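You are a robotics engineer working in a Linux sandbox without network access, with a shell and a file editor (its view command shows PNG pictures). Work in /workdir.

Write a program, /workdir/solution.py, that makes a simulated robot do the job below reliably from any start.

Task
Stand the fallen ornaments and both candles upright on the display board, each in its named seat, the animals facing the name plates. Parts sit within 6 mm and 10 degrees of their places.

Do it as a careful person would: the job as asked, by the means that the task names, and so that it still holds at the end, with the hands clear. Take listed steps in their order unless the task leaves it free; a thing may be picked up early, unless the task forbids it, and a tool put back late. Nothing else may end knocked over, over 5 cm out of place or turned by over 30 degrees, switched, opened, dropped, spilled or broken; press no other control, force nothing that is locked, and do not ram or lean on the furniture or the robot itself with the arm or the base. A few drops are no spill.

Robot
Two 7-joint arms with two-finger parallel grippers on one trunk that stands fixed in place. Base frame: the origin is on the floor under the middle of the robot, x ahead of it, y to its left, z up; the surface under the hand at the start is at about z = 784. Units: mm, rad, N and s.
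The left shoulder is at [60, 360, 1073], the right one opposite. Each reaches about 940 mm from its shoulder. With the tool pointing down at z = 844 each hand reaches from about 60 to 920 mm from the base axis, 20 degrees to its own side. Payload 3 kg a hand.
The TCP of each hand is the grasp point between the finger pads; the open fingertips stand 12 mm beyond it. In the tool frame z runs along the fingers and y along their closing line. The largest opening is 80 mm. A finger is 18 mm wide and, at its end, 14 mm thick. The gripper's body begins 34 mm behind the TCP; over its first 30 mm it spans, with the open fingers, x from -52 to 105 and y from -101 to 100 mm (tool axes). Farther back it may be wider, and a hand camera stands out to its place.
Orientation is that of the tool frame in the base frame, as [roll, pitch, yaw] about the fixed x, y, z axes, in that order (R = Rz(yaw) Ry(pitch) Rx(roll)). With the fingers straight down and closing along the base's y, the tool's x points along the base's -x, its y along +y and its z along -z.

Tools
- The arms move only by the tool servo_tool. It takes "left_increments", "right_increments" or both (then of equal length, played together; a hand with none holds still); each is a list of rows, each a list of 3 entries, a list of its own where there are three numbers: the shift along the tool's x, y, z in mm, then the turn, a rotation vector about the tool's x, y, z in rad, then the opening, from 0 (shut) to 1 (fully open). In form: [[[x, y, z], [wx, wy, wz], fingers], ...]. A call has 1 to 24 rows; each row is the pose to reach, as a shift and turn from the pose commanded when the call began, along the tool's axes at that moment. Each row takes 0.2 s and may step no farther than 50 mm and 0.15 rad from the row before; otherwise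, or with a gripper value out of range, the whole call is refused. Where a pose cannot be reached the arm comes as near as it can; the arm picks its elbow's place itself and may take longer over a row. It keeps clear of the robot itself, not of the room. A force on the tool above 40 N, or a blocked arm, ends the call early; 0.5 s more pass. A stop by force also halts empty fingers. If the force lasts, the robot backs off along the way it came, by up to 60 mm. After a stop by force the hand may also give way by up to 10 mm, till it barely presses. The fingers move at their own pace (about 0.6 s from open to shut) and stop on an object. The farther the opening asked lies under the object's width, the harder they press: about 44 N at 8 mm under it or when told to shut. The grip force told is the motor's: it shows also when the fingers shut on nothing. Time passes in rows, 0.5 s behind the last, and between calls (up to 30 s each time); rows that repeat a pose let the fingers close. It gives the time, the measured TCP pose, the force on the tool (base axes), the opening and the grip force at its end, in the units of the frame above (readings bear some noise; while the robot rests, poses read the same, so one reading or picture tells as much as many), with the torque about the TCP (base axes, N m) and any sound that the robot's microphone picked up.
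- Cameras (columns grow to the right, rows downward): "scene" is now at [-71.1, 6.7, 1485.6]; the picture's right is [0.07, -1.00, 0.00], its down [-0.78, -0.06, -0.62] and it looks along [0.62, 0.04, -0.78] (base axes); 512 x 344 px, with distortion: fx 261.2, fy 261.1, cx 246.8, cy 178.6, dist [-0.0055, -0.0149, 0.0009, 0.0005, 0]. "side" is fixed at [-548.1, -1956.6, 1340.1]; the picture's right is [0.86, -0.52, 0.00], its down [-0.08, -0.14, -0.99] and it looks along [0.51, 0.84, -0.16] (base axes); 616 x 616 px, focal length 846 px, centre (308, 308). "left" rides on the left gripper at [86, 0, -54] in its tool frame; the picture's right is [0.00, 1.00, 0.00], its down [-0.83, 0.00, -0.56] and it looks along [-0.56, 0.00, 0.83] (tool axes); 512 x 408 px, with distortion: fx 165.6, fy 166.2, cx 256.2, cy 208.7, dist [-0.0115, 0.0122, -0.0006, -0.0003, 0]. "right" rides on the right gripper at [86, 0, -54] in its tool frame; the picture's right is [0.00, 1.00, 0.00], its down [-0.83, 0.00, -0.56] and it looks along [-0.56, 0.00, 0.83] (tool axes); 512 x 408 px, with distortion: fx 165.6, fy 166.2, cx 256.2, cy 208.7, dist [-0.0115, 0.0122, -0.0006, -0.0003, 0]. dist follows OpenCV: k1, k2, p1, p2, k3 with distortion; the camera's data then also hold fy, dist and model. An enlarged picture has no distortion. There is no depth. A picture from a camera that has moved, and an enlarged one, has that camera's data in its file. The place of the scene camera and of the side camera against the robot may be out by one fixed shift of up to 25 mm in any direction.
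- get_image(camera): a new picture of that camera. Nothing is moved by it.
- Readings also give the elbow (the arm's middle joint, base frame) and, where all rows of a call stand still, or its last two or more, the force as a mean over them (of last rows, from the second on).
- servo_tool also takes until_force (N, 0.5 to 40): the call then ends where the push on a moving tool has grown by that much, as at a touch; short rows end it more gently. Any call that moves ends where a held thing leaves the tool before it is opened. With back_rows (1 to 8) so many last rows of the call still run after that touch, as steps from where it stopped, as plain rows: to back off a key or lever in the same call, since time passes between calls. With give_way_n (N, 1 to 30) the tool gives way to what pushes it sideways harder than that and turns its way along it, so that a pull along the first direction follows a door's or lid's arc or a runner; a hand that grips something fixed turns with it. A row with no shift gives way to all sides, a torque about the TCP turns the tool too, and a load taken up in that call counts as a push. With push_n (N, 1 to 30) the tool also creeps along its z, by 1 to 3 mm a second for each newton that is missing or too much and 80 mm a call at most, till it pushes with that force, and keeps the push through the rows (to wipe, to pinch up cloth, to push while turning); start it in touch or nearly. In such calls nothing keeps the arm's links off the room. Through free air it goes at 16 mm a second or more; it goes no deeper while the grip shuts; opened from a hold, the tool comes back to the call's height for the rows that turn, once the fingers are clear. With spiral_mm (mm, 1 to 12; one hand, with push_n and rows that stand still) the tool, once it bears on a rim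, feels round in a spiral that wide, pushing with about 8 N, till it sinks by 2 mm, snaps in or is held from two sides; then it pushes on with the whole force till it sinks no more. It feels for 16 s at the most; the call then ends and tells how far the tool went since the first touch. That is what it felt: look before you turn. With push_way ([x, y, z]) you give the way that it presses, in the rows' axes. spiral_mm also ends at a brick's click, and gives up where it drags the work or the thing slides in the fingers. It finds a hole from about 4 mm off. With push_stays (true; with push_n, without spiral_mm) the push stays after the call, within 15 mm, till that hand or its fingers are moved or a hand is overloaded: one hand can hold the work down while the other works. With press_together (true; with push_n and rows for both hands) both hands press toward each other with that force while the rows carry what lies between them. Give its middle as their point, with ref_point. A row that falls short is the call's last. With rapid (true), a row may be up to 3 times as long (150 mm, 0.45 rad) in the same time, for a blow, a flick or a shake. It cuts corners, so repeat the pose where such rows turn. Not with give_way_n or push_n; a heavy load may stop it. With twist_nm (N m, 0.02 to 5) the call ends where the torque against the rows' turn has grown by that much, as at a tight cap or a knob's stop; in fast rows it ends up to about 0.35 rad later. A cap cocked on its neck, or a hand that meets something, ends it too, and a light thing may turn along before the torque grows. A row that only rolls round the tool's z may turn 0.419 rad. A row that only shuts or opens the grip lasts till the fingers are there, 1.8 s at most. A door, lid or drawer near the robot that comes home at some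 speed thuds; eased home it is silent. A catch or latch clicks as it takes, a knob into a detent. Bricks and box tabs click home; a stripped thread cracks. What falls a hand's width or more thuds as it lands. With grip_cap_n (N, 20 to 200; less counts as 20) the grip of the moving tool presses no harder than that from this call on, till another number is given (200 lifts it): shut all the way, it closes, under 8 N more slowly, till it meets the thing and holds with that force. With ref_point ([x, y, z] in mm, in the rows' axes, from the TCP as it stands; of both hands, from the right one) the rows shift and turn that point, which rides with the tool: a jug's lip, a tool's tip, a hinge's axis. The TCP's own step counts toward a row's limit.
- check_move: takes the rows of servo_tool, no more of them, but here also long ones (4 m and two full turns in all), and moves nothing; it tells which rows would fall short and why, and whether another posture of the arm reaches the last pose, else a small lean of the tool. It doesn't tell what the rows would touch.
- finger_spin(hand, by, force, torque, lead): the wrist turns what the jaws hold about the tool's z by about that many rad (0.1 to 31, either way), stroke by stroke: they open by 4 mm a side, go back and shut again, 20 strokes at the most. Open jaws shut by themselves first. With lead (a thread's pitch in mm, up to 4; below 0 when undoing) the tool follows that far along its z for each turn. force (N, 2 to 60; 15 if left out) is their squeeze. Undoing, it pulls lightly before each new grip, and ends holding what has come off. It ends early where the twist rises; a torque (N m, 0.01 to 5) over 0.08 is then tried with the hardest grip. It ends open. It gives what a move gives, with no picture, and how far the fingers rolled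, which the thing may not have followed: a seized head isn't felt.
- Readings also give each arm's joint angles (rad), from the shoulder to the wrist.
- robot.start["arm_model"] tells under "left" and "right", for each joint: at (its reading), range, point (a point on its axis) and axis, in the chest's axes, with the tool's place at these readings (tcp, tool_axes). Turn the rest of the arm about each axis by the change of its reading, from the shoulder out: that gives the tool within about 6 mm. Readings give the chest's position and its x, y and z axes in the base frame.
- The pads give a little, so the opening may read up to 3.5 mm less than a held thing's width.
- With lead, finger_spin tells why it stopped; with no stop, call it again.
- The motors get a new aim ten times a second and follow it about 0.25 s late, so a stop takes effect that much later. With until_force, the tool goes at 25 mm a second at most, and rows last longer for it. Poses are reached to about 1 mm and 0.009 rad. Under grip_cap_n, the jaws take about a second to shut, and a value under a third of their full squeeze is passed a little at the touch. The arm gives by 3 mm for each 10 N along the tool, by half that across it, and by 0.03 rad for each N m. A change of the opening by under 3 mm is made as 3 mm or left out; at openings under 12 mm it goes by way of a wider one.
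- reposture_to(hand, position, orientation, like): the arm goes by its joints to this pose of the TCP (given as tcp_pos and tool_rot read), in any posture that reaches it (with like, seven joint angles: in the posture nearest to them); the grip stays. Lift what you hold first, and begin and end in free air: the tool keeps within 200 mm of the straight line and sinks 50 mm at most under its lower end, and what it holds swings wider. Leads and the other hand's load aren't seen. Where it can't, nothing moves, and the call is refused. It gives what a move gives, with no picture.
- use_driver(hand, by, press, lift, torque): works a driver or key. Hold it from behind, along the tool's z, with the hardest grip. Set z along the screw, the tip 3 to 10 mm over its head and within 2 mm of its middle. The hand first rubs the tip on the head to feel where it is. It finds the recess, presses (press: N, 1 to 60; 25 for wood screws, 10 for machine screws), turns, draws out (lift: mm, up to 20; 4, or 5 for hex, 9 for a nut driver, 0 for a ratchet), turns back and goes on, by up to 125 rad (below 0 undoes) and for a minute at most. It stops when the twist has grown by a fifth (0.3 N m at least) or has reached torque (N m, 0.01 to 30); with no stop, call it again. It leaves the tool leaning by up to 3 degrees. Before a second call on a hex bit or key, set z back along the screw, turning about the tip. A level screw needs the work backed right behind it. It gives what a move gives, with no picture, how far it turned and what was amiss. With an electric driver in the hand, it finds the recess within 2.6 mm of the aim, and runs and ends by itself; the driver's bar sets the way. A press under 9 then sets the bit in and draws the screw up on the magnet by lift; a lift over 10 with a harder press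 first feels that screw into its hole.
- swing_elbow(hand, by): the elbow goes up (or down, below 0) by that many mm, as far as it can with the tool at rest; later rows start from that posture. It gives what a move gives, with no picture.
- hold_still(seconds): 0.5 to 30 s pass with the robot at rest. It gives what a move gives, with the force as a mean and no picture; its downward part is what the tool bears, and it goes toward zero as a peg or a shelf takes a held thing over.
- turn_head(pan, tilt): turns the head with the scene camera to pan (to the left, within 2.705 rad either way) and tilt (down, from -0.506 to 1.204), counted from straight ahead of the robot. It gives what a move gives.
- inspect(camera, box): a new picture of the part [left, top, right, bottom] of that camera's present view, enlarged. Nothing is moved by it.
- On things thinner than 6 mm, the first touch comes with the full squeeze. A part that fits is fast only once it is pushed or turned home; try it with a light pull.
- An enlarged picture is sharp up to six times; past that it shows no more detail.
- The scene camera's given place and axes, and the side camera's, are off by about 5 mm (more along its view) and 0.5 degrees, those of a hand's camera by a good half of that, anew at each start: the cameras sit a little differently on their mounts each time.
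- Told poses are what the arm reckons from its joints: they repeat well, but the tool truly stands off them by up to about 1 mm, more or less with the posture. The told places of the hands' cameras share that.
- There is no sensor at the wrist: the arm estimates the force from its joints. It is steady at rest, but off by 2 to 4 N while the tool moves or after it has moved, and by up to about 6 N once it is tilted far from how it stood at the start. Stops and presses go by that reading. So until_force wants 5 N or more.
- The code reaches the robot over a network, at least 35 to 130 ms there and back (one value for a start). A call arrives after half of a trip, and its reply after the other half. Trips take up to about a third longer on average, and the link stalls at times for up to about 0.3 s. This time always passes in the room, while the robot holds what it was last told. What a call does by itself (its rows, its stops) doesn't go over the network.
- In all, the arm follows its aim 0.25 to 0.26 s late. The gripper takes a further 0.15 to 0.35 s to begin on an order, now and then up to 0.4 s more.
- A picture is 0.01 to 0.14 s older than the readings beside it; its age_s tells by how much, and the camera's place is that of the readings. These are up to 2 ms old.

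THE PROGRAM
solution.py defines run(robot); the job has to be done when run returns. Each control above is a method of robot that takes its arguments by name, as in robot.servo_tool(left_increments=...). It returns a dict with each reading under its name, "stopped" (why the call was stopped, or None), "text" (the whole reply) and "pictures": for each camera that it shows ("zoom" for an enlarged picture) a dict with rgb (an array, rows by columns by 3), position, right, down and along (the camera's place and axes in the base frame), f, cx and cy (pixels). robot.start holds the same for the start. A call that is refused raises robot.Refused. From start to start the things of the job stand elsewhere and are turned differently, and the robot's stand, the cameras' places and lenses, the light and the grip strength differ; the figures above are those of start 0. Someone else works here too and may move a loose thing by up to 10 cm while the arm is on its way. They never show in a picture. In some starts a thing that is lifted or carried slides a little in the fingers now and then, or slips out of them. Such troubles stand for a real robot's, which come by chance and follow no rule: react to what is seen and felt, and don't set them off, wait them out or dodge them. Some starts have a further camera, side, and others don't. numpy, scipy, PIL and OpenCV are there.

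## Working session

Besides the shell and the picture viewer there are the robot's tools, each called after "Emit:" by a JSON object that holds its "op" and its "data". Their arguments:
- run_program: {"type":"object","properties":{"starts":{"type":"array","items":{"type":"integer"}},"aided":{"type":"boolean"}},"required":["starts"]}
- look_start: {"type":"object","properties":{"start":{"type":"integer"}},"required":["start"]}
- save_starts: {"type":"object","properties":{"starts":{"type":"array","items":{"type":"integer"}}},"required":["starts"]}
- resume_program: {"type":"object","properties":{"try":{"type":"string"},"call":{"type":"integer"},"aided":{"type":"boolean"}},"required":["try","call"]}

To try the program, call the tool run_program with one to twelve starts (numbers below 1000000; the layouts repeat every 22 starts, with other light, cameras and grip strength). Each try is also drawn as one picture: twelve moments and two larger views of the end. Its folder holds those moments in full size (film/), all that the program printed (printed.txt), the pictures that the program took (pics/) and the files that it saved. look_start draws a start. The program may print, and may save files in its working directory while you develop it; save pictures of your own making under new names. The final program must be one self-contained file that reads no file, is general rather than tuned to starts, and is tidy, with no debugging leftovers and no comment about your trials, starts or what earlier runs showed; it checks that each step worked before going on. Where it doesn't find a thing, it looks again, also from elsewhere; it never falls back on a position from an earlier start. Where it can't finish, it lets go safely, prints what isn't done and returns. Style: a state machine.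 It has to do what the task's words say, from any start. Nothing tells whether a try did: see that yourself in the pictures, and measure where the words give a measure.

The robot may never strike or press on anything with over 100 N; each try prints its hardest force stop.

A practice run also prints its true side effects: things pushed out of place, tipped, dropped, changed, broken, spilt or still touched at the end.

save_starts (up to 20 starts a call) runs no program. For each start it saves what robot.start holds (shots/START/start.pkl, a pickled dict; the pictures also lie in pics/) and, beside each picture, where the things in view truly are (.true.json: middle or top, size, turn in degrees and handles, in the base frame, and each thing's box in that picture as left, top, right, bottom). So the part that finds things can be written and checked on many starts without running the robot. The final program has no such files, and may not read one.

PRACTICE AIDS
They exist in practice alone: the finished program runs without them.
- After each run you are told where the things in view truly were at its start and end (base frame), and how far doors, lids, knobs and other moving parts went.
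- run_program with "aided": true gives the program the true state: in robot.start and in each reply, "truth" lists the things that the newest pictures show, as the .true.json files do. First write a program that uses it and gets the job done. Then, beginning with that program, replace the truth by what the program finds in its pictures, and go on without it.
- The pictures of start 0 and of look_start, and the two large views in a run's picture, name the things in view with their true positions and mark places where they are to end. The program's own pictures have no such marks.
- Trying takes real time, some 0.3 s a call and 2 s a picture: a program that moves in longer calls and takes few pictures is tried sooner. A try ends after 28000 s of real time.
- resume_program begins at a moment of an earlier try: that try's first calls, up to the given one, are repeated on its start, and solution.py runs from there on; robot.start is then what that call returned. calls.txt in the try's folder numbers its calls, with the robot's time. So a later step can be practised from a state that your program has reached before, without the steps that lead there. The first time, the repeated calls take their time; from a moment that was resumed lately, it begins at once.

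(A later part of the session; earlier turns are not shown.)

View /workdir/viz/m.png

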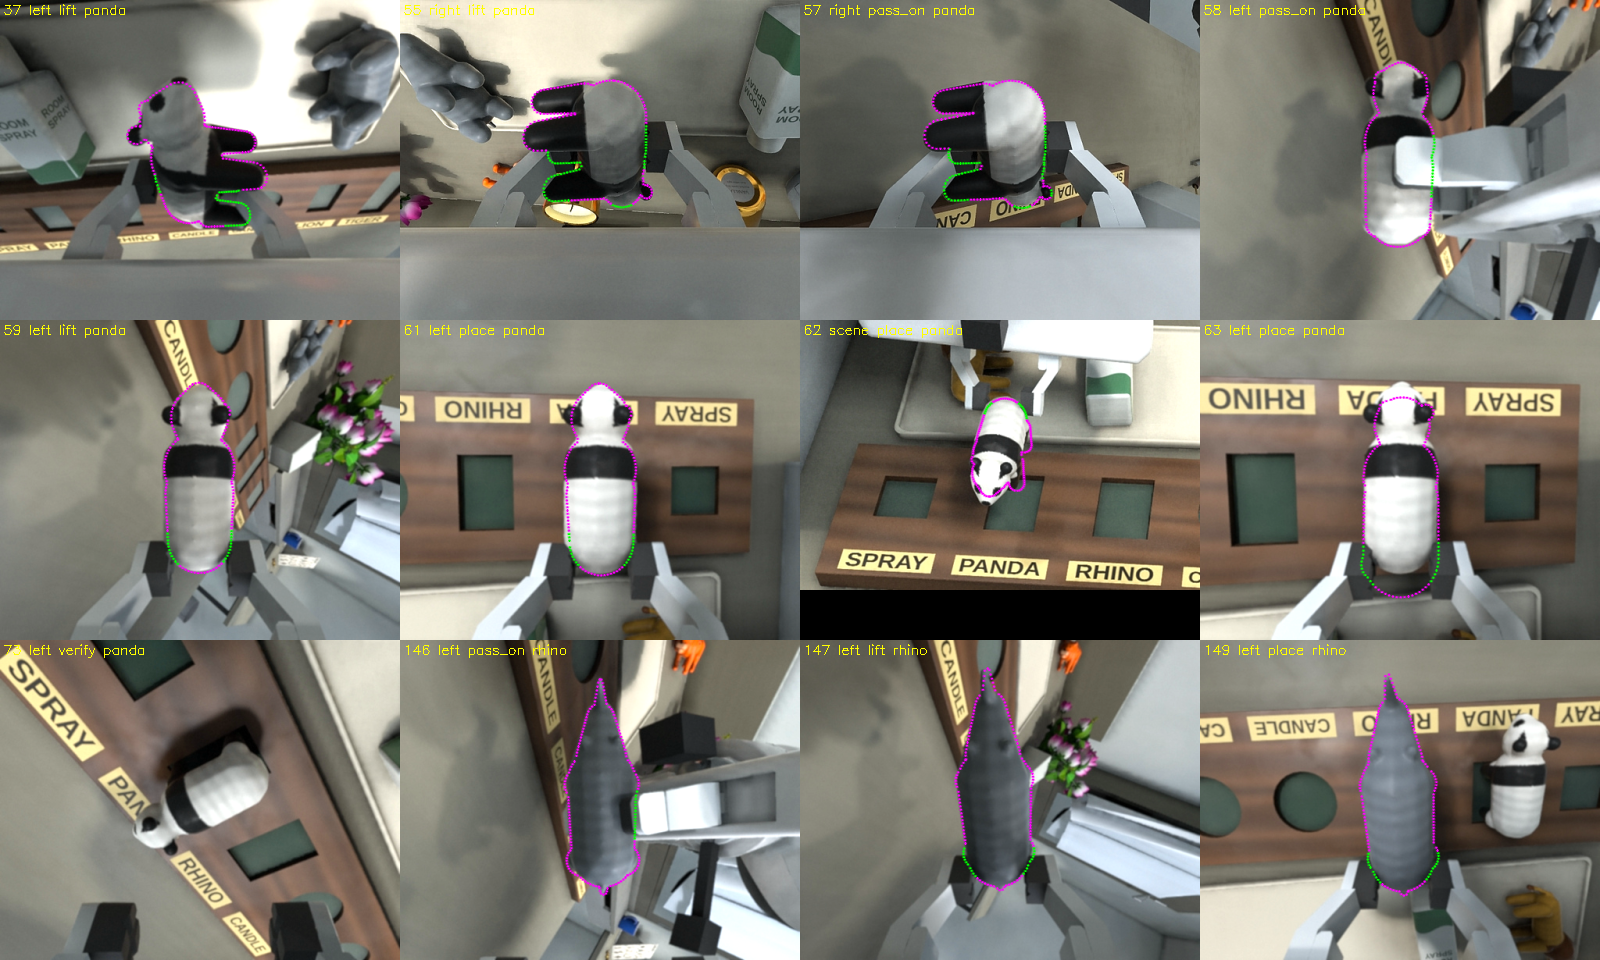

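```bash
cd /workdir && tools/run.sh dev/view.py 018 387 396:tiger 438 439 442 447 485 226 248 496 497 500 && echo ok; grep -n "candle" runs/018_start0/log.txt | sed -n '/plan candle/p' | cut -c1-140 | tail -12
```

```text
ok
330:   plan candle right seat cost 1.1 [ 795.  -39.  826.  179.   10. -107.] at [ 0. -1. 43.] lean 10 w 50
338:   plan candle right place cost 0.5 [529. -78. 837. 180.  10. -89.] None
356:   plan candle right seat cost 0.2 [ 528.  -79.  832. -180.    0.  -92.] at [ 0.  0. 34.] lean 0 w 49
370:   plan candle right place cost 0.1 [ 528.  -78.  830.  179.   -1. -118.] None
388:   plan candle right seat cost 0.2 [528. -79. 831. 180.   0. -89.] at [ 0.  0. 34.] lean 0 w 49
400:   plan candle right pass_on cost 1.5 [370.  -5. 961. 155. -88. 115.] at [ 0.  0. 34.] lean 0 w 49
408:   plan candle left place cost 0.5 [ 530.    8.  830. -175.    3.   61.] None
430:   plan candle left pass cost 5.0 [ 530.    7.  832. -172.    4.  110.] at [ 0. -0. 28.] lean 180 w 49
438:   plan candle left pass_on cost 3.0 [371.   4. 961. 107.  42.   4.] at [ 0.  0. 34.] lean 0 w 49
446:   plan candle right place cost 0.4 [ 530.  -77.  829. -179.   -2. -177.] None
504:   plan candle right place cost 0.1 [ 530.  -77.  825. -179.    2. -169.] None
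562:   plan candle right place cost 0.3 [ 526.  -77.  829. -177.    8. -161.] None
```

View /workdir/viz/m.png

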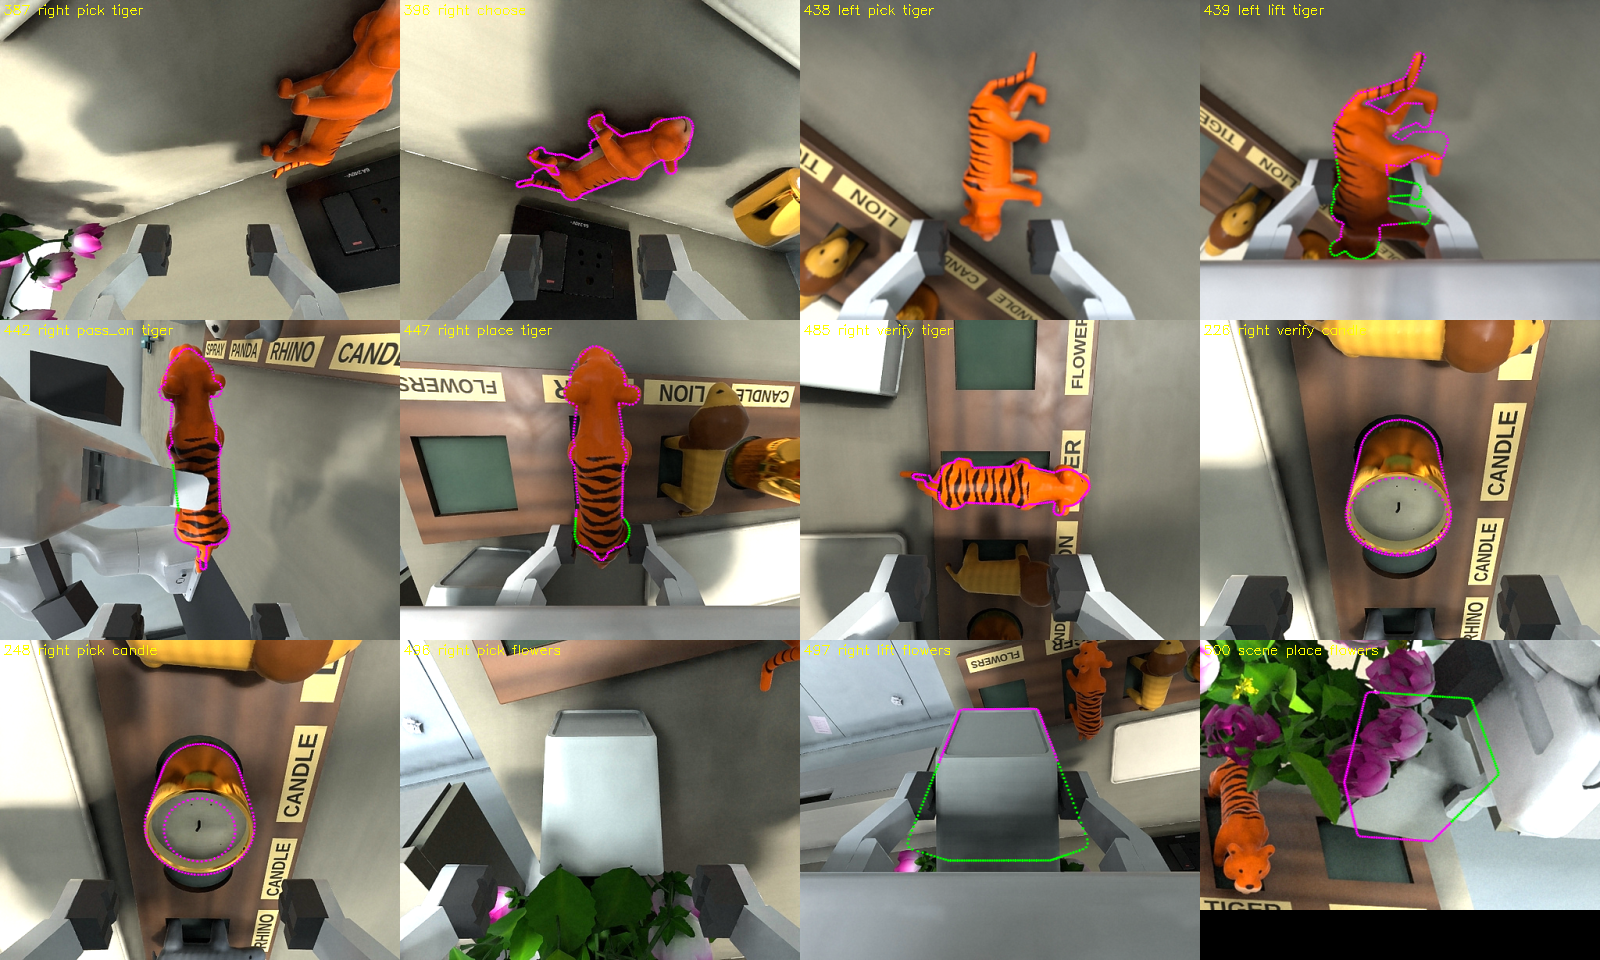

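```bash
cd /workdir && grep -n -B3 -A3 "fell short" runs/018_start0/log.txt | cut -c1-200 | head -12; cat > /tmp/p.py <<'E'
def widths(shape,tool,half):
    b=move_balls(inverse(tool),shape.balls); out=np.maximum(np.abs(b[:,[0,2]]-(0,PAD_MIDDLE))-half,0); bu=b[:,3]**2-(out**2).sum(1); k=bu>0
    return (b[k,1]+np.sqrt(bu[k])).max()-(b[k,1]-np.sqrt(bu[k])).min() if k.any() else 0
for name,h,roll in (('panda',35,103),('rhino',35,119),('lion',36,85),('tiger',38,87)):
    S=SHAPES[name]
    print(name,'width along x (pad 9 / pad 4):',[(x,round(widths(S,tool_pose((x,0,h+3),-Z,Y),9)),round(widths(S,tool_pose((x,0,h+3),-Z,Y),4))) for x in range(-30,35,5)])
    S.grips=[((x,0,z),Y,range(-40,41,10),0) for x in range(-24,31,2) for z in (h,)]; S.__dict__.pop('grasps',None); T=S.grasps
    S.grips=[((x,0,h),turn(X,r)@Z,ALL_ROUND,0) for x in range(-8,9,2) for r in range(-30,31,10)]; S.__dict__.pop('grasps',None)
    best={}
    for sgn in (1,):
        F=S.resting(turn(X,roll*sgn),np.zeros(3)); G=[g for g in S.grasps if (F@g.tool)[2,2]<-0.7 and apply(F@g.tool,Gripper.at(g.opening).points[:,:3])[:,2].min()>2 and g.tool[2,1]>0]
        tools=np.array([t.tool for t in T]); print(len(G),len(T))
        for g in G:
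            rel=inverse(g.tool)@tools; gap=mutual_gaps(Gripper.at(g.width),Gripper.at(40),rel)
            for k in np.flatnonzero(gap>2):
                x=round(apply(T[k].tool,Z*3)[0]/2)*2
                if gap[k]>best.get(x,(0,))[0]:
                    pg=passing_gap(g,T[k],rel[k])
                    if pg>best.get(x,(0,))[0]: best[x]=(pg,g,T[k])
    for x in sorted(best):
        pg,g,t=best[x]; print(f'  x {x} gap {pg:.1f} giver at {apply(g.tool,Z*3).round()} dir {g.tool[:3,2].round(2)} c{g.cost:.1f} w{g.width:.0f}/{widths(S,g.tool,4):.0f} taker at {apply(t.tool,Z*3).round()} dir {t.tool[:3,2].round(2)} cam {t.tool[0,0]:.1f} w{t.width:.0f}/{widths(S,t.tool,4):.0f}')
E
time tools/run.sh /tmp/p.py
```

```text
655-   plan tiger right lay cost 17.8 [866. -46. 810. 167.  18. 156.] at [-1.  6. 36.] lean 109 w 28
656-pick tiger call 1088 view 412 t 1443 real 1684
657-   locate tiger [412, 411, 410] [0.66 0.66 0.52] moved [3.12 5.95] err[-2.5 -0.   2.4] tilt 104/87 yaw 160/159.0
658:   TROUBLE the right hand fell short
659-recover tiger call 1093 view 413 t 1455 real 1695
660-survey tiger call 1094 view 413 t 1458 real 1697
661-   panda [511. 174. 826.]; rhino SEAT; lion SEAT; spray SEAT; candle [529. -74. 826.]; candle [834. 129. 808.]; tiger [863. -49. 803.]; flowers [ 640. -332.  816.]
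panda width along x (pad 9 / pad 4): [(-30, 31, 22), (-25, 32, 29), (-20, 32, 31), (-15, 32, 31), (-10, 32, 31), (-5, 32, 32), (0, 32, 32), (5, 32, 32), (10, 34, 32), (15, 34, 34), (20, 34, 34), (25, 34, 33), (30, 34, 31)]
16 907
  x -26 gap 7.6 giver at [ 2.  3. 34.] dir [-0.   -0.94  0.34] c0.9 w33/33 taker at [-26.   0.  38.] dir [ 0.64  0.   -0.77] cam -0.8 w31/29
  x -24 gap 6.9 giver at [ 2.  3. 34.] dir [-0.   -0.94  0.34] c0.9 w33/33 taker at [-24.   0.  38.] dir [ 0.64  0.   -0.77] cam 0.8 w31/30
  x -22 gap 5.4 giver at [ 2.  3. 34.] dir [-0.   -0.94  0.34] c0.9 w33/33 taker at [-22.   0.  38.] dir [ 0.64  0.   -0.77] cam 0.8 w31/30
  x -20 gap 4.1 giver at [ 2.  3. 34.] dir [-0.   -0.94  0.34] c0.9 w33/33 taker at [-20.   0.  35.] dir [ 0.64  0.   -0.77] cam -0.8 w32/31
  x -18 gap 3.5 giver at [ 2.  3. 34.] dir [-0.   -0.94  0.34] c0.9 w33/33 taker at [-18.   0.  35.] dir [ 0.64  0.   -0.77] cam -0.8 w32/31
  x 14 gap 3.1 giver at [ 1.  3. 35.] dir [ 0.17 -0.97  0.17] c0.9 w34/33 taker at [14.  0. 38.] dir [-0.64  0.   -0.77] cam -0.8 w34/33
  x 16 gap 4.9 giver at [ 1.  3. 35.] dir [ 0.17 -0.97  0.17] c0.9 w34/33 taker at [16.  0. 38.] dir [-0.64  0.   -0.77] cam -0.8 w34/34
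  x 18 gap 5.4 giver at [ 1.  3. 35.] dir [ 0.17 -0.97  0.17] c0.9 w34/33 taker at [18.  0. 38.] dir [-0.64  0.   -0.77] cam -0.8 w34/34
  x 20 gap 6.6 giver at [ 1.  3. 35.] dir [ 0.17 -0.97  0.17] c0.9 w34/33 taker at [20.  0. 38.] dir [-0.64  0.   -0.77] cam -0.8 w34/34
  x 22 gap 7.4 giver at [ 1.  3. 34.] dir [ 0.17 -0.93  0.34] c1.0 w33/33 taker at [22.  0. 35.] dir [-0.64  0.   -0.77] cam -0.8 w34/34
  x 24 gap 7.9 giver at [ 1.  3. 34.] dir [ 0.17 -0.93  0.34] c1.0 w33/33 taker at [24.  0. 35.] dir [-0.64  0.   -0.77] cam -0.8 w34/34
  x 26 gap 9.1 giver at [ 1.  3. 34.] dir [ 0.17 -0.93  0.34] c1.0 w33/33 taker at [26.  0. 38.] dir [-0.5   0.   -0.87] cam -0.9 w34/33
  x 28 gap 9.9 giver at [ 1.  3. 34.] dir [ 0.17 -0.93  0.34] c1.0 w33/33 taker at [28.  0. 38.] dir [-0.64  0.   -0.77] cam -0.8 w34/33
  x 30 gap 10.5 giver at [ 1.  3. 34.] dir [ 0.17 -0.93  0.34] c1.0 w33/33 taker at [30.  0. 38.] dir [-0.64  0.   -0.77] cam -0.8 w34/32
  x 32 gap 11.2 giver at [ 1.  3. 34.] dir [ 0.17 -0.93  0.34] c1.0 w33/33 taker at [32.  0. 38.] dir [-0.64  0.   -0.77] cam -0.8 w34/30
rhino width along x (pad 9 / pad 4): [(-30, 39, 34), (-25, 39, 39), (-20, 39, 39), (-15, 39, 39), (-10, 39, 34), (-5, 34, 33), (0, 34, 33), (5, 34, 34), (10, 39, 34), (15, 39, 39), (20, 39, 39), (25, 39, 39), (30, 39, 34)]
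16 901
  x -26 gap 11.2 giver at [-2.  0. 29.] dir [-0.5  -0.75  0.43] c0.9 w47/33 taker at [-26.   0.  38.] dir [ 0.5   0.   -0.87] cam -0.9 w39/35
  x -24 gap 11.2 giver at [-2.  0. 29.] dir [-0.5  -0.75  0.43] c0.9 w47/33 taker at [-24.   0.  35.] dir [ 0.5   0.   -0.87] cam 0.9 w39/39
  x -22 gap 9.6 giver at [-2.  0. 29.] dir [-0.5  -0.75  0.43] c0.9 w47/33 taker at [-22.   0.  35.] dir [ 0.5   0.   -0.87] cam -0.9 w39/39
  x -20 gap 7.9 giver at [-2.  0. 29.] dir [-0.5  -0.75  0.43] c0.9 w47/33 taker at [-20.   0.  35.] dir [ 0.5   0.   -0.87] cam -0.9 w39/39
  x -18 gap 6.2 giver at [-2.  0. 29.] dir [-0.5  -0.75  0.43] c0.9 w47/33 taker at [-18.   0.  35.] dir [ 0.64  0.   -0.77] cam -0.8 w39/39
  x -16 gap 4.7 giver at [-2.  0. 29.] dir [-0.5  -0.75  0.43] c0.9 w47/33 taker at [-16.   0.  35.] dir [ 0.64  0.   -0.77] cam -0.8 w39/39
  x -14 gap 3.2 giver at [-2.  0. 29.] dir [-0.5  -0.75  0.43] c0.9 w47/33 taker at [-14.   0.  35.] dir [ 0.64  0.   -0.77] cam -0.8 w39/38
  x 14 gap 3.2 giver at [ 2.  0. 29.] dir [ 0.5  -0.75  0.43] c0.9 w47/34 taker at [14.  0. 35.] dir [-0.64  0.   -0.77] cam 0.8 w39/38
  x 16 gap 4.7 giver at [ 2.  0. 29.] dir [ 0.5  -0.75  0.43] c0.9 w47/34 taker at [16.  0. 35.] dir [-0.64  0.   -0.77] cam -0.8 w39/39
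  x 18 gap 6.2 giver at [ 2.  0. 29.] dir [ 0.5  -0.75  0.43] c0.9 w47/34 taker at [18.  0. 35.] dir [-0.5   0.   -0.87] cam -0.9 w39/39
  x 20 gap 7.9 giver at [ 2.  0. 29.] dir [ 0.5  -0.75  0.43] c0.9 w47/34 taker at [20.  0. 35.] dir [-0.5   0.   -0.87] cam -0.9 w39/39
  x 22 gap 9.5 giver at [ 2.  0. 29.] dir [ 0.5  -0.75  0.43] c0.9 w47/34 taker at [22.  0. 35.] dir [-0.5   0.   -0.87] cam -0.9 w39/39
  x 24 gap 11.2 giver at [ 2.  0. 29.] dir [ 0.5  -0.75  0.43] c0.9 w47/34 taker at [24.  0. 35.] dir [-0.5   0.   -0.87] cam -0.9 w39/39
  x 26 gap 12.9 giver at [ 2.  0. 29.] dir [ 0.5  -0.75  0.43] c0.9 w47/34 taker at [26.  0. 35.] dir [-0.5   0.   -0.87] cam -0.9 w39/38
  x 28 gap 14.5 giver at [ 2.  0. 29.] dir [ 0.5  -0.75  0.43] c0.9 w47/34 taker at [28.  0. 35.] dir [-0.5   0.   -0.87] cam -0.9 w39/37
  x 30 gap 16.2 giver at [ 2.  0. 29.] dir [ 0.5  -0.75  0.43] c0.9 w47/34 taker at [30.  0. 35.] dir [-0.5   0.   -0.87] cam -0.9 w39/35
  x 32 gap 16.1 giver at [ 2.  0. 29.] dir [ 0.5  -0.75  0.43] c0.9 w47/34 taker at [32.  0. 38.] dir [-0.5   0.   -0.87] cam -0.9 w38/31
lion width along x (pad 9 / pad 4): [(-30, 31, 17), (-25, 31, 29), (-20, 31, 29), (-15, 31, 28), (-10, 29, 24), (-5, 25, 24), (0, 26, 25), (5, 26, 26), (10, 29, 26), (15, 30, 28), (20, 31, 29), (25, 31, 29), (30, 31, 29)]
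115 881
  x -26 gap 15.1 giver at [-2.  3. 38.] dir [-0.5  -0.87  0.  ] c0.9 w25/25 taker at [-26.   0.  39.] dir [ 0.64  0.   -0.77] cam -0.8 w30/21
  x -24 gap 13.8 giver at [-2.  3. 38.] dir [-0.5  -0.87  0.  ] c0.9 w25/25 taker at [-24.   0.  39.] dir [ 0.64  0.   -0.77] cam -0.8 w31/23
  x -22 gap 12.3 giver at [-2.  3. 38.] dir [-0.5  -0.87  0.  ] c0.9 w25/25 taker at [-22.   0.  39.] dir [ 0.64  0.   -0.77] cam 0.8 w31/27
  x -20 gap 11.1 giver at [ 1.  3. 38.] dir [-0.34 -0.94  0.  ] c0.9 w26/25 taker at [-20.   0.  39.] dir [ 0.64  0.   -0.77] cam -0.8 w31/27
  x -18 gap 10.5 giver at [ 1.  3. 38.] dir [-0.34 -0.94  0.  ] c0.9 w26/25 taker at [-18.   0.  39.] dir [ 0.64  0.   -0.77] cam -0.8 w31/25
  x -16 gap 9.4 giver at [ 1.  3. 38.] dir [-0.34 -0.94  0.  ] c0.9 w26/25 taker at [-16.   0.  39.] dir [ 0.64  0.   -0.77] cam 0.8 w30/23
  x -14 gap 8.1 giver at [ 1.  3. 38.] dir [-0.34 -0.94  0.  ] c0.9 w26/25 taker at [-14.   0.  39.] dir [ 0.64  0.   -0.77] cam 0.8 w29/23
  x -12 gap 6.3 giver at [ 1.  3. 38.] dir [-0.34 -0.94  0.  ] c0.9 w26/25 taker at [-12.   0.  36.] dir [ 0.64  0.   -0.77] cam -0.8 w29/23
  x -10 gap 4.3 giver at [ 1.  3. 38.] dir [-0.34 -0.94  0.  ] c0.9 w26/25 taker at [-10.   0.  36.] dir [ 0.5   0.   -0.87] cam -0.9 w26/24
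  x -8 gap 2.9 giver at [-0.  3. 38.] dir [-0.5  -0.85 -0.15] c0.8 w26/25 taker at [-8.  0. 39.] dir [ 0.5   0.   -0.87] cam -0.9 w25/24
  x -6 gap 2.2 giver at [ 1.  3. 38.] dir [-0.34 -0.94  0.  ] c0.9 w26/25 taker at [-6.  0. 39.] dir [ 0.64  0.   -0.77] cam 0.8 w25/24
  x -4 gap 1.7 giver at [ 1.  3. 38.] dir [-0.34 -0.94  0.  ] c0.9 w26/25 taker at [-4.  0. 36.] dir [ 0.64  0.   -0.77] cam -0.8 w25/25
  x 8 gap 3.0 giver at [-1.  3. 38.] dir [ 0.34 -0.94  0.  ] c0.9 w26/25 taker at [ 8.  0. 36.] dir [-0.5   0.   -0.87] cam -0.9 w27/26
  x 10 gap 4.1 giver at [-1.  3. 38.] dir [ 0.34 -0.94  0.  ] c0.9 w26/25 taker at [10.  0. 36.] dir [-0.5   0.   -0.87] cam -0.9 w27/27
  x 12 gap 5.0 giver at [-1.  3. 38.] dir [ 0.34 -0.94  0.  ] c0.9 w26/25 taker at [12.  0. 39.] dir [-0.5   0.   -0.87] cam -0.9 w27/27
  x 14 gap 7.0 giver at [-1.  3. 38.] dir [ 0.34 -0.94  0.  ] c0.9 w26/25 taker at [14.  0. 39.] dir [-0.5   0.   -0.87] cam -0.9 w29/27
  x 16 gap 7.1 giver at [-1.  3. 38.] dir [ 0.34 -0.94  0.  ] c0.9 w26/25 taker at [16.  0. 39.] dir [-0.5   0.   -0.87] cam -0.9 w30/27
  x 18 gap 7.1 giver at [-1.  3. 38.] dir [ 0.34 -0.94  0.  ] c0.9 w26/25 taker at [18.  0. 39.] dir [-0.5   0.   -0.87] cam -0.9 w31/27
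  x 20 gap 8.6 giver at [ 2.  3. 38.] dir [ 0.5  -0.87  0.  ] c0.9 w27/26 taker at [19.  0. 39.] dir [-0.34  0.   -0.94] cam -0.9 w31/27
  x 22 gap 10.2 giver at [ 2.  3. 38.] dir [ 0.5  -0.87  0.  ] c0.9 w27/26 taker at [21.  0. 39.] dir [-0.34  0.   -0.94] cam 0.9 w31/29
  x 24 gap 11.1 giver at [-1.  3. 38.] dir [ 0.34 -0.94  0.  ] c0.9 w26/25 taker at [23.  0. 39.] dir [-0.34  0.   -0.94] cam -0.9 w31/30
  x 26 gap 13.1 giver at [-1.  3. 38.] dir [ 0.34 -0.94  0.  ] c0.9 w26/25 taker at [25.  0. 39.] dir [-0.34  0.   -0.94] cam -0.9 w31/30
  x 28 gap 13.3 giver at [-1.  3. 38.] dir [ 0.34 -0.94  0.  ] c0.9 w26/25 taker at [27.  0. 39.] dir [-0.34  0.   -0.94] cam -0.9 w31/31
  x 30 gap 13.3 giver at [-1.  3. 38.] dir [ 0.34 -0.94  0.  ] c0.9 w26/25 taker at [29.  0. 39.] dir [-0.34  0.   -0.94] cam -0.9 w31/31
  x 32 gap 13.6 giver at [ 2.  3. 38.] dir [ 0.5  -0.87  0.  ] c0.9 w27/26 taker at [31.  0. 39.] dir [-0.34  0.   -0.94] cam 0.9 w31/31
tiger width along x (pad 9 / pad 4): [(-30, 35, 35), (-25, 35, 35), (-20, 35, 32), (-15, 32, 26), (-10, 27, 26), (-5, 27, 27), (0, 27, 27), (5, 28, 27), (10, 32, 28), (15, 32, 32), (20, 32, 32), (25, 32, 31), (30, 31, 27)]
187 869
  x -26 gap 19.9 giver at [ 6.  4. 34.] dir [-0.5  -0.85 -0.15] c0.9 w46/27 taker at [-26.  -1.  41.] dir [ 0.64  0.   -0.77] cam -0.8 w35/35
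  x -24 gap 18.9 giver at [ 6.  4. 34.] dir [-0.5  -0.85 -0.15] c0.9 w46/27 taker at [-24.  -1.  38.] dir [ 0.64  0.   -0.77] cam -0.8 w35/35
  x -22 gap 17.9 giver at [ 6.  4. 34.] dir [-0.5  -0.85 -0.15] c0.9 w46/27 taker at [-22.  -1.  38.] dir [ 0.64  0.   -0.77] cam -0.8 w35/35
  x -20 gap 16.9 giver at [ 6.  4. 34.] dir [-0.5  -0.85 -0.15] c0.9 w46/27 taker at [-20.  -1.  41.] dir [ 0.64  0.   -0.77] cam -0.8 w35/32
  x -18 gap 16.2 giver at [ 6.  4. 34.] dir [-0.5  -0.85 -0.15] c0.9 w46/27 taker at [-18.  -1.  41.] dir [ 0.64  0.   -0.77] cam -0.8 w35/30
  x -16 gap 14.9 giver at [ 6.  4. 34.] dir [-0.5  -0.85 -0.15] c0.9 w46/27 taker at [-16.  -1.  38.] dir [ 0.64  0.   -0.77] cam -0.8 w35/28
  x -14 gap 14.2 giver at [ 6.  4. 34.] dir [-0.5  -0.85 -0.15] c0.9 w46/27 taker at [-14.  -1.  41.] dir [ 0.64  0.   -0.77] cam -0.8 w33/26
  x -12 gap 13.9 giver at [ 6.  4. 34.] dir [-0.5  -0.85 -0.15] c0.9 w46/27 taker at [-12.  -1.  41.] dir [ 0.64  0.   -0.77] cam -0.8 w31/26
  x -10 gap 12.7 giver at [ 6.  4. 34.] dir [-0.5  -0.85 -0.15] c0.9 w46/27 taker at [-10.  -1.  38.] dir [ 0.64  0.   -0.77] cam -0.8 w29/27
  x -8 gap 10.9 giver at [ 6.  4. 34.] dir [-0.5  -0.85 -0.15] c0.9 w46/27 taker at [-8.  0. 38.] dir [ 0.64  0.   -0.77] cam -0.8 w27/27
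  x -6 gap 9.9 giver at [ 6.  4. 34.] dir [-0.5  -0.85 -0.15] c0.9 w46/27 taker at [-6.  0. 41.] dir [ 0.64  0.   -0.77] cam -0.8 w27/27
  x -4 gap 9.1 giver at [ 6.  4. 34.] dir [-0.5  -0.85 -0.15] c0.9 w46/27 taker at [-4.  0. 41.] dir [ 0.64  0.   -0.77] cam -0.8 w27/27
  x -2 gap 8.1 giver at [ 6.  4. 34.] dir [-0.5  -0.85 -0.15] c0.9 w46/27 taker at [-2.  0. 41.] dir [ 0.64  0.   -0.77] cam -0.8 w27/27
  x 0 gap 6.9 giver at [ 6.  4. 34.] dir [-0.5  -0.85 -0.15] c0.9 w46/27 taker at [-0.  0. 41.] dir [ 0.64  0.   -0.77] cam -0.8 w28/27
  x 2 gap 5.4 giver at [ 6.  4. 34.] dir [-0.5  -0.85 -0.15] c0.9 w46/27 taker at [ 2.  0. 41.] dir [ 0.64  0.   -0.77] cam -0.8 w28/27
  x 4 gap 4.2 giver at [ 6.  4. 34.] dir [-0.5  -0.85 -0.15] c0.9 w46/27 taker at [ 4.  0. 41.] dir [ 0.64  0.   -0.77] cam -0.8 w28/27
  x 6 gap 3.3 giver at [-3.  3. 38.] dir [ 0.34 -0.94  0.  ] c1.0 w28/27 taker at [ 6.  0. 38.] dir [-0.5   0.   -0.87] cam -0.9 w29/27
  x 8 gap 3.8 giver at [ 2.  0. 39.] dir [ 0.5  -0.87  0.  ] c0.6 w31/28 taker at [ 8.  0. 41.] dir [-0.5   0.   -0.87] cam -0.9 w29/27
  x 10 gap 5.3 giver at [ 2.  0. 39.] dir [ 0.5  -0.87  0.  ] c0.6 w31/28 taker at [10.  0. 41.] dir [-0.5   0.   -0.87] cam -0.9 w31/28
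  x 12 gap 6.5 giver at [-3.  3. 38.] dir [ 0.34 -0.94  0.  ] c1.0 w28/27 taker at [12.  0. 41.] dir [-0.5   0.   -0.87] cam -0.9 w32/28
  x 14 gap 8.1 giver at [-3.  3. 38.] dir [ 0.34 -0.94  0.  ] c1.0 w28/27 taker at [14.  0. 41.] dir [-0.5   0.   -0.87] cam -0.9 w32/29
  x 16 gap 8.9 giver at [-3.  3. 38.] dir [ 0.34 -0.94  0.  ] c1.0 w28/27 taker at [16.  0. 41.] dir [-0.5   0.   -0.87] cam -0.9 w32/31
  x 18 gap 9.4 giver at [ 0.  3. 38.] dir [ 0.5  -0.87  0.  ] c0.8 w28/28 taker at [18.  0. 41.] dir [-0.5   0.   -0.87] cam 0.9 w32/31
  x 20 gap 10.5 giver at [ 4.  3. 40.] dir [ 0.64 -0.77  0.  ] c1.0 w32/27 taker at [20.  0. 41.] dir [-0.64  0.   -0.77] cam -0.8 w32/31
  x 22 gap 11.8 giver at [ 4.  3. 40.] dir [ 0.64 -0.77  0.  ] c1.0 w32/27 taker at [22.  0. 41.] dir [-0.64  0.   -0.77] cam -0.8 w32/30
  x 24 gap 13.1 giver at [-3.  3. 38.] dir [ 0.34 -0.94  0.  ] c1.0 w28/27 taker at [23.  0. 41.] dir [-0.34  0.   -0.94] cam -0.9 w32/30
  x 26 gap 14.6 giver at [-3.  3. 38.] dir [ 0.34 -0.94  0.  ] c1.0 w28/27 taker at [25.  0. 41.] dir [-0.34  0.   -0.94] cam -0.9 w32/29
  x 28 gap 15.6 giver at [ 4.  3. 40.] dir [ 0.64 -0.77  0.  ] c1.0 w32/27 taker at [28.  0. 41.] dir [-0.64  0.   -0.77] cam -0.8 w31/27
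  x 30 gap 16.9 giver at [-1.  3. 37.] dir [ 0.34 -0.93  0.16] c0.7 w28/28 taker at [30.  0. 41.] dir [-0.5   0.   -0.87] cam -0.9 w30/27
  x 32 gap 18.4 giver at [-1.  3. 37.] dir [ 0.34 -0.93  0.16] c0.7 w28/28 taker at [32.  0. 41.] dir [-0.5   0.   -0.87] cam -0.9 w30/27
real	0m54.664s
user	0m44.624s
sys	0m9.961s
```

```bash
cd /workdir && cat >> dev/offline.py <<'E'
def cell_at(d,i,n=0):
    c=Cell(FakeRobot(n)); r=d['views'][i]; c.board=d['board']; c.freshener=r['freshener']
    for t,(_,p),s in zip(c.things,r['things'],r['seats']): t.pose=p; t.seat=None if s is None else SEATS[s]
    for h in c.hands.values(): c.robot.set(h.name,h.arm.outline(h.home[None])[0][0],h.home)
    c.readings.update(c.robot.r); return c
E
cat > /tmp/p.py <<'E'
d=load_rec('018'); c=cell_at(d,490); print(c.freshener[:3,3]); t=[t for t in c.things if t.name=='candle' and not is_upright(t.pose) and t.centre[0]>700][0]; print(six(t.pose),t.centre,t.pose[:3,2])
g,f,w,co=pick_options(c,t); print(len(g),np.isfinite(co).sum())
ob=pick_obstacles(c,t)
for k in range(len(g)):
    print(g[k].tool[:3,3].round(),w[k,-1,:3,2].round(2),w[k,-1,:3,0].round(1),ob.hand_gap(w[k],g[k].opening).round(),round(co[k],1)) if ob.hand_gap(w[k],g[k].opening).min()>-14 else 0
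E
tools/run.sh /tmp/p.py; sed -n '1088,1096p' runs/018_start0/calls.txt | cut -c1-330
```

```text
[822.03 230.21 782.87]
[804.59 122.7  808.02 -88.46  68.72 -77.45] [834.86 128.65 808.32] [0.98 0.19 0.01]
118 0
[ 0. -3. 30.] [ 0.01  0.   -1.  ] [ 0.2 -1.   0. ] [-8. -8. -8. -9.] inf
[ 0. -6. 31.] [ 0.01  0.   -1.  ] [ 0.2 -1.   0. ] [-8. -9. -9. -9.] inf
1088 1442.6 s inspect
1089 1446.3 s servo_tool
1090 1449.2 s reposture_to
1091 1449.2 s inspect
1092 1453.3 s servo_tool
1093 1455.0 s servo_tool
1094 1457.6 s servo_tool
1095 1460.2 s reposture_to
1096 1462.8 s reposture_to
```

```bash
cd /workdir && python3 - <<'E'
import json,glob
seen=0
for n in range(22):
    T={}
    for f in glob.glob(f'shots/{n}/pics/*.true.json'):
        for t in json.load(open(f))['things']: T[t['name'],t.get('tilt',0)<10]=t
    by=T['display board',True]['centre'][1]; r=lambda t:(t['centre'][0]-518,t['centre'][1]-by,t['yaw'])
    F=T.get(('air freshener',True))
    print(n,by,'lying',r(T['gold candle',False]),'standing',r(T['gold candle',True])[:2],'tiger',r(T['toy tiger',False]),'lion',r(T['toy lion',False]),F and r(F))
    for k,t in T.items():
        if k[0] in('air freshener','flat tray','socket switch') and not seen&hash(k[0])%1: 
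            if k[0] not in globals(): globals()[k[0]]=1; print('    ',by,{a:b for a,b in t.items() if a!='box'})
E
grep -h "air freshener middle" -o runs/*/printed.txt | head -1; python3 - <<'E'
import pickle
d=pickle.load(open('/workdir/runs/018_start0/rec.pkl','rb')); S={}
for r in d['views']:
    for t in r['truth'] or ():
        if t['name'] not in S: S[t['name']]=t
for k in S:
    if 'fresh' in k or 'tray' in k or 'socket' in k: print({a:b for a,b in S[k].items() if a!='box'})
E
```

```text
0 -35.0 lying (316.0, 163.0, -79.0) standing (277.0, -3.0) tiger (340.0, -101.0, 158.0) lion (156.0, 263.0, 7.0) None
1 65.0 lying (322.0, 142.0, -89.0) standing (295.0, 32.0) tiger (334.0, -80.0, 171.0) lion (155.0, 261.0, 5.0) None
     65.0 {'name': 'flat tray', 'centre': [671.0, 153.0, 788.0], 'size': [460.0, 140.0, 9.0], 'yaw': -91.0, 'tilt': 0, 'foot_top_z': [784.0, 793.0]}
2 65.0 lying (304.0, 165.0, -84.0) standing (298.0, 16.0) tiger (333.0, -87.0, 164.0) lion (160.0, 260.0, 6.0) None
3 65.0 lying (315.0, 142.0, -86.0) standing (291.0, -2.0) tiger (334.0, -111.0, 165.0) lion (159.0, 237.0, 6.0) None
4 65.0 lying (305.0, 141.0, -110.0) standing (312.0, 51.0) tiger (344.0, -89.0, 156.0) lion (153.0, 234.0, 7.0) None
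5 65.0 lying (323.0, 173.0, -116.0) standing (280.0, 0.0) tiger (351.0, -94.0, 165.0) lion (156.0, 232.0, 6.0) None
6 65.0 lying (306.0, 97.0, -88.0) standing (294.0, 14.0) tiger (337.0, -89.0, 174.0) lion (154.0, 238.0, 6.0) None
7 65.0 lying (294.0, 136.0, -95.0) standing (303.0, 24.0) tiger (337.0, -91.0, 148.0) lion (156.0, 257.0, 7.0) None
8 65.0 lying (282.0, 138.0, -98.0) standing (280.0, 8.0) tiger (352.0, -101.0, 157.0) lion (154.0, 252.0, 5.0) None
9 65.0 lying (298.0, 106.0, -53.0) standing (297.0, 14.0) tiger (333.0, -110.0, 159.0) lion (154.0, 237.0, 6.0) None
10 65.0 lying (316.0, 136.0, -110.0) standing (302.0, 47.0) tiger (345.0, -93.0, 175.0) lion (155.0, 259.0, 5.0) None
11 65.0 lying (284.0, 175.0, -54.0) standing (295.0, 2.0) tiger (342.0, -111.0, 169.0) lion (154.0, 237.0, 6.0) None
12 -85.0 lying (295.0, 89.0, -55.0) standing (274.0, 6.0) tiger (345.0, -96.0, 155.0) lion (154.0, 237.0, 6.0) (359.0, 250.0, -89.0)
     -85.0 {'name': 'air freshener', 'centre': [877.0, 165.0, 890.0], 'size': [83.0, 68.0, 212.0], 'yaw': -89.0, 'tilt': 0, 'foot_top_z': [784.0, 996.0]}
13 -85.0 lying (307.0, 175.0, -53.0) standing (279.0, 20.0) tiger (334.0, -72.0, 168.0) lion (155.0, 270.0, 6.0) (381.0, 304.0, -80.0)
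     -85.0 {'name': 'socket switch', 'centre': [941.0, -97.0, 854.0], 'handles': [[936.0, -97.0, 839.0], [939.0, -97.0, 870.0]], 'moves': 'turns', 'axis': [0.0, -1.0, 0.0], 'pivot': [942.0, -97.0, 854.0], 'now': -6.0, 'shut_open': [-6.0, 6.0]}
14 65.0 lying (297.0, 197.0, -74.0) standing (299.0, 44.0) tiger (346.0, -95.0, 154.0) lion (161.0, 244.0, 5.0) None
15 65.0 lying (288.0, 156.0, -82.0) standing (283.0, 43.0) tiger (339.0, -56.0, 174.0) lion (154.0, 237.0, 6.0) None
16 65.0 lying (306.0, 134.0, -89.0) standing (298.0, 10.0) tiger (334.0, -117.0, 171.0) lion (154.0, 237.0, 6.0) None
17 65.0 lying (321.0, 84.0, -82.0) standing (293.0, -2.0) tiger (342.0, -100.0, 162.0) lion (163.0, 245.0, 5.0) None
18 15.0 lying (318.0, 131.0, -91.0) standing (274.0, 43.0) tiger (354.0, -102.0, 167.0) lion (154.0, 237.0, 6.0) None
19 115.0 lying (288.0, 123.0, -84.0) standing (275.0, 42.0) tiger (335.0, -101.0, 168.0) lion (163.0, 235.0, 6.0) None
20 -85.0 lying (305.0, 149.0, -65.0) standing (268.0, 23.0) tiger (339.0, -99.0, 163.0) lion (154.0, 237.0, 6.0) None
21 65.0 lying (310.0, 178.0, -49.0) standing (281.0, 51.0) tiger (350.0, -90.0, 154.0) lion (154.0, 237.0, 6.0) None
{'name': 'flat tray', 'centre': [677.0, 56.0, 788.0], 'size': [460.0, 140.0, 9.0], 'yaw': -89.0, 'tilt': 0, 'foot_top_z': [784.0, 793.0]}
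{'name': 'air freshener lid', 'centre': [802.0, 232.0, 892.0], 'handles': [[799.0, 232.0, 986.0]], 'moves': 'turns', 'axis': [-0.02, -1.0, 0.0], 'pivot': [789.0, 232.0, 797.0], 'now': -0.0, 'shut_open': [0.0, 92.0]}
{'name': 'air freshener', 'centre': [822.0, 232.0, 890.0], 'size': [83.0, 68.0, 212.0], 'yaw': -91.0, 'tilt': 0, 'foot_top_z': [784.0, 996.0]}
{'name': 'socket switch', 'centre': [941.0, -47.0, 854.0], 'handles': [[936.0, -47.0, 839.0], [939.0, -47.0, 870.0]], 'moves': 'turns', 'axis': [0.0, -1.0, 0.0], 'pivot': [942.0, -47.0, 854.0], 'now': -6.0, 'shut_open': [-6.0, 6.0]}
{'name': 'air freshener lid catch', 'centre': [813.0, 232.0, 992.0], 'handles': [[812.0, 232.0, 1000.0]], 'moves': 'slides', 'axis': [0.0, 0.0, -1.0], 'now': -0.0, 'shut_open': [0.0, 4.0]}
```

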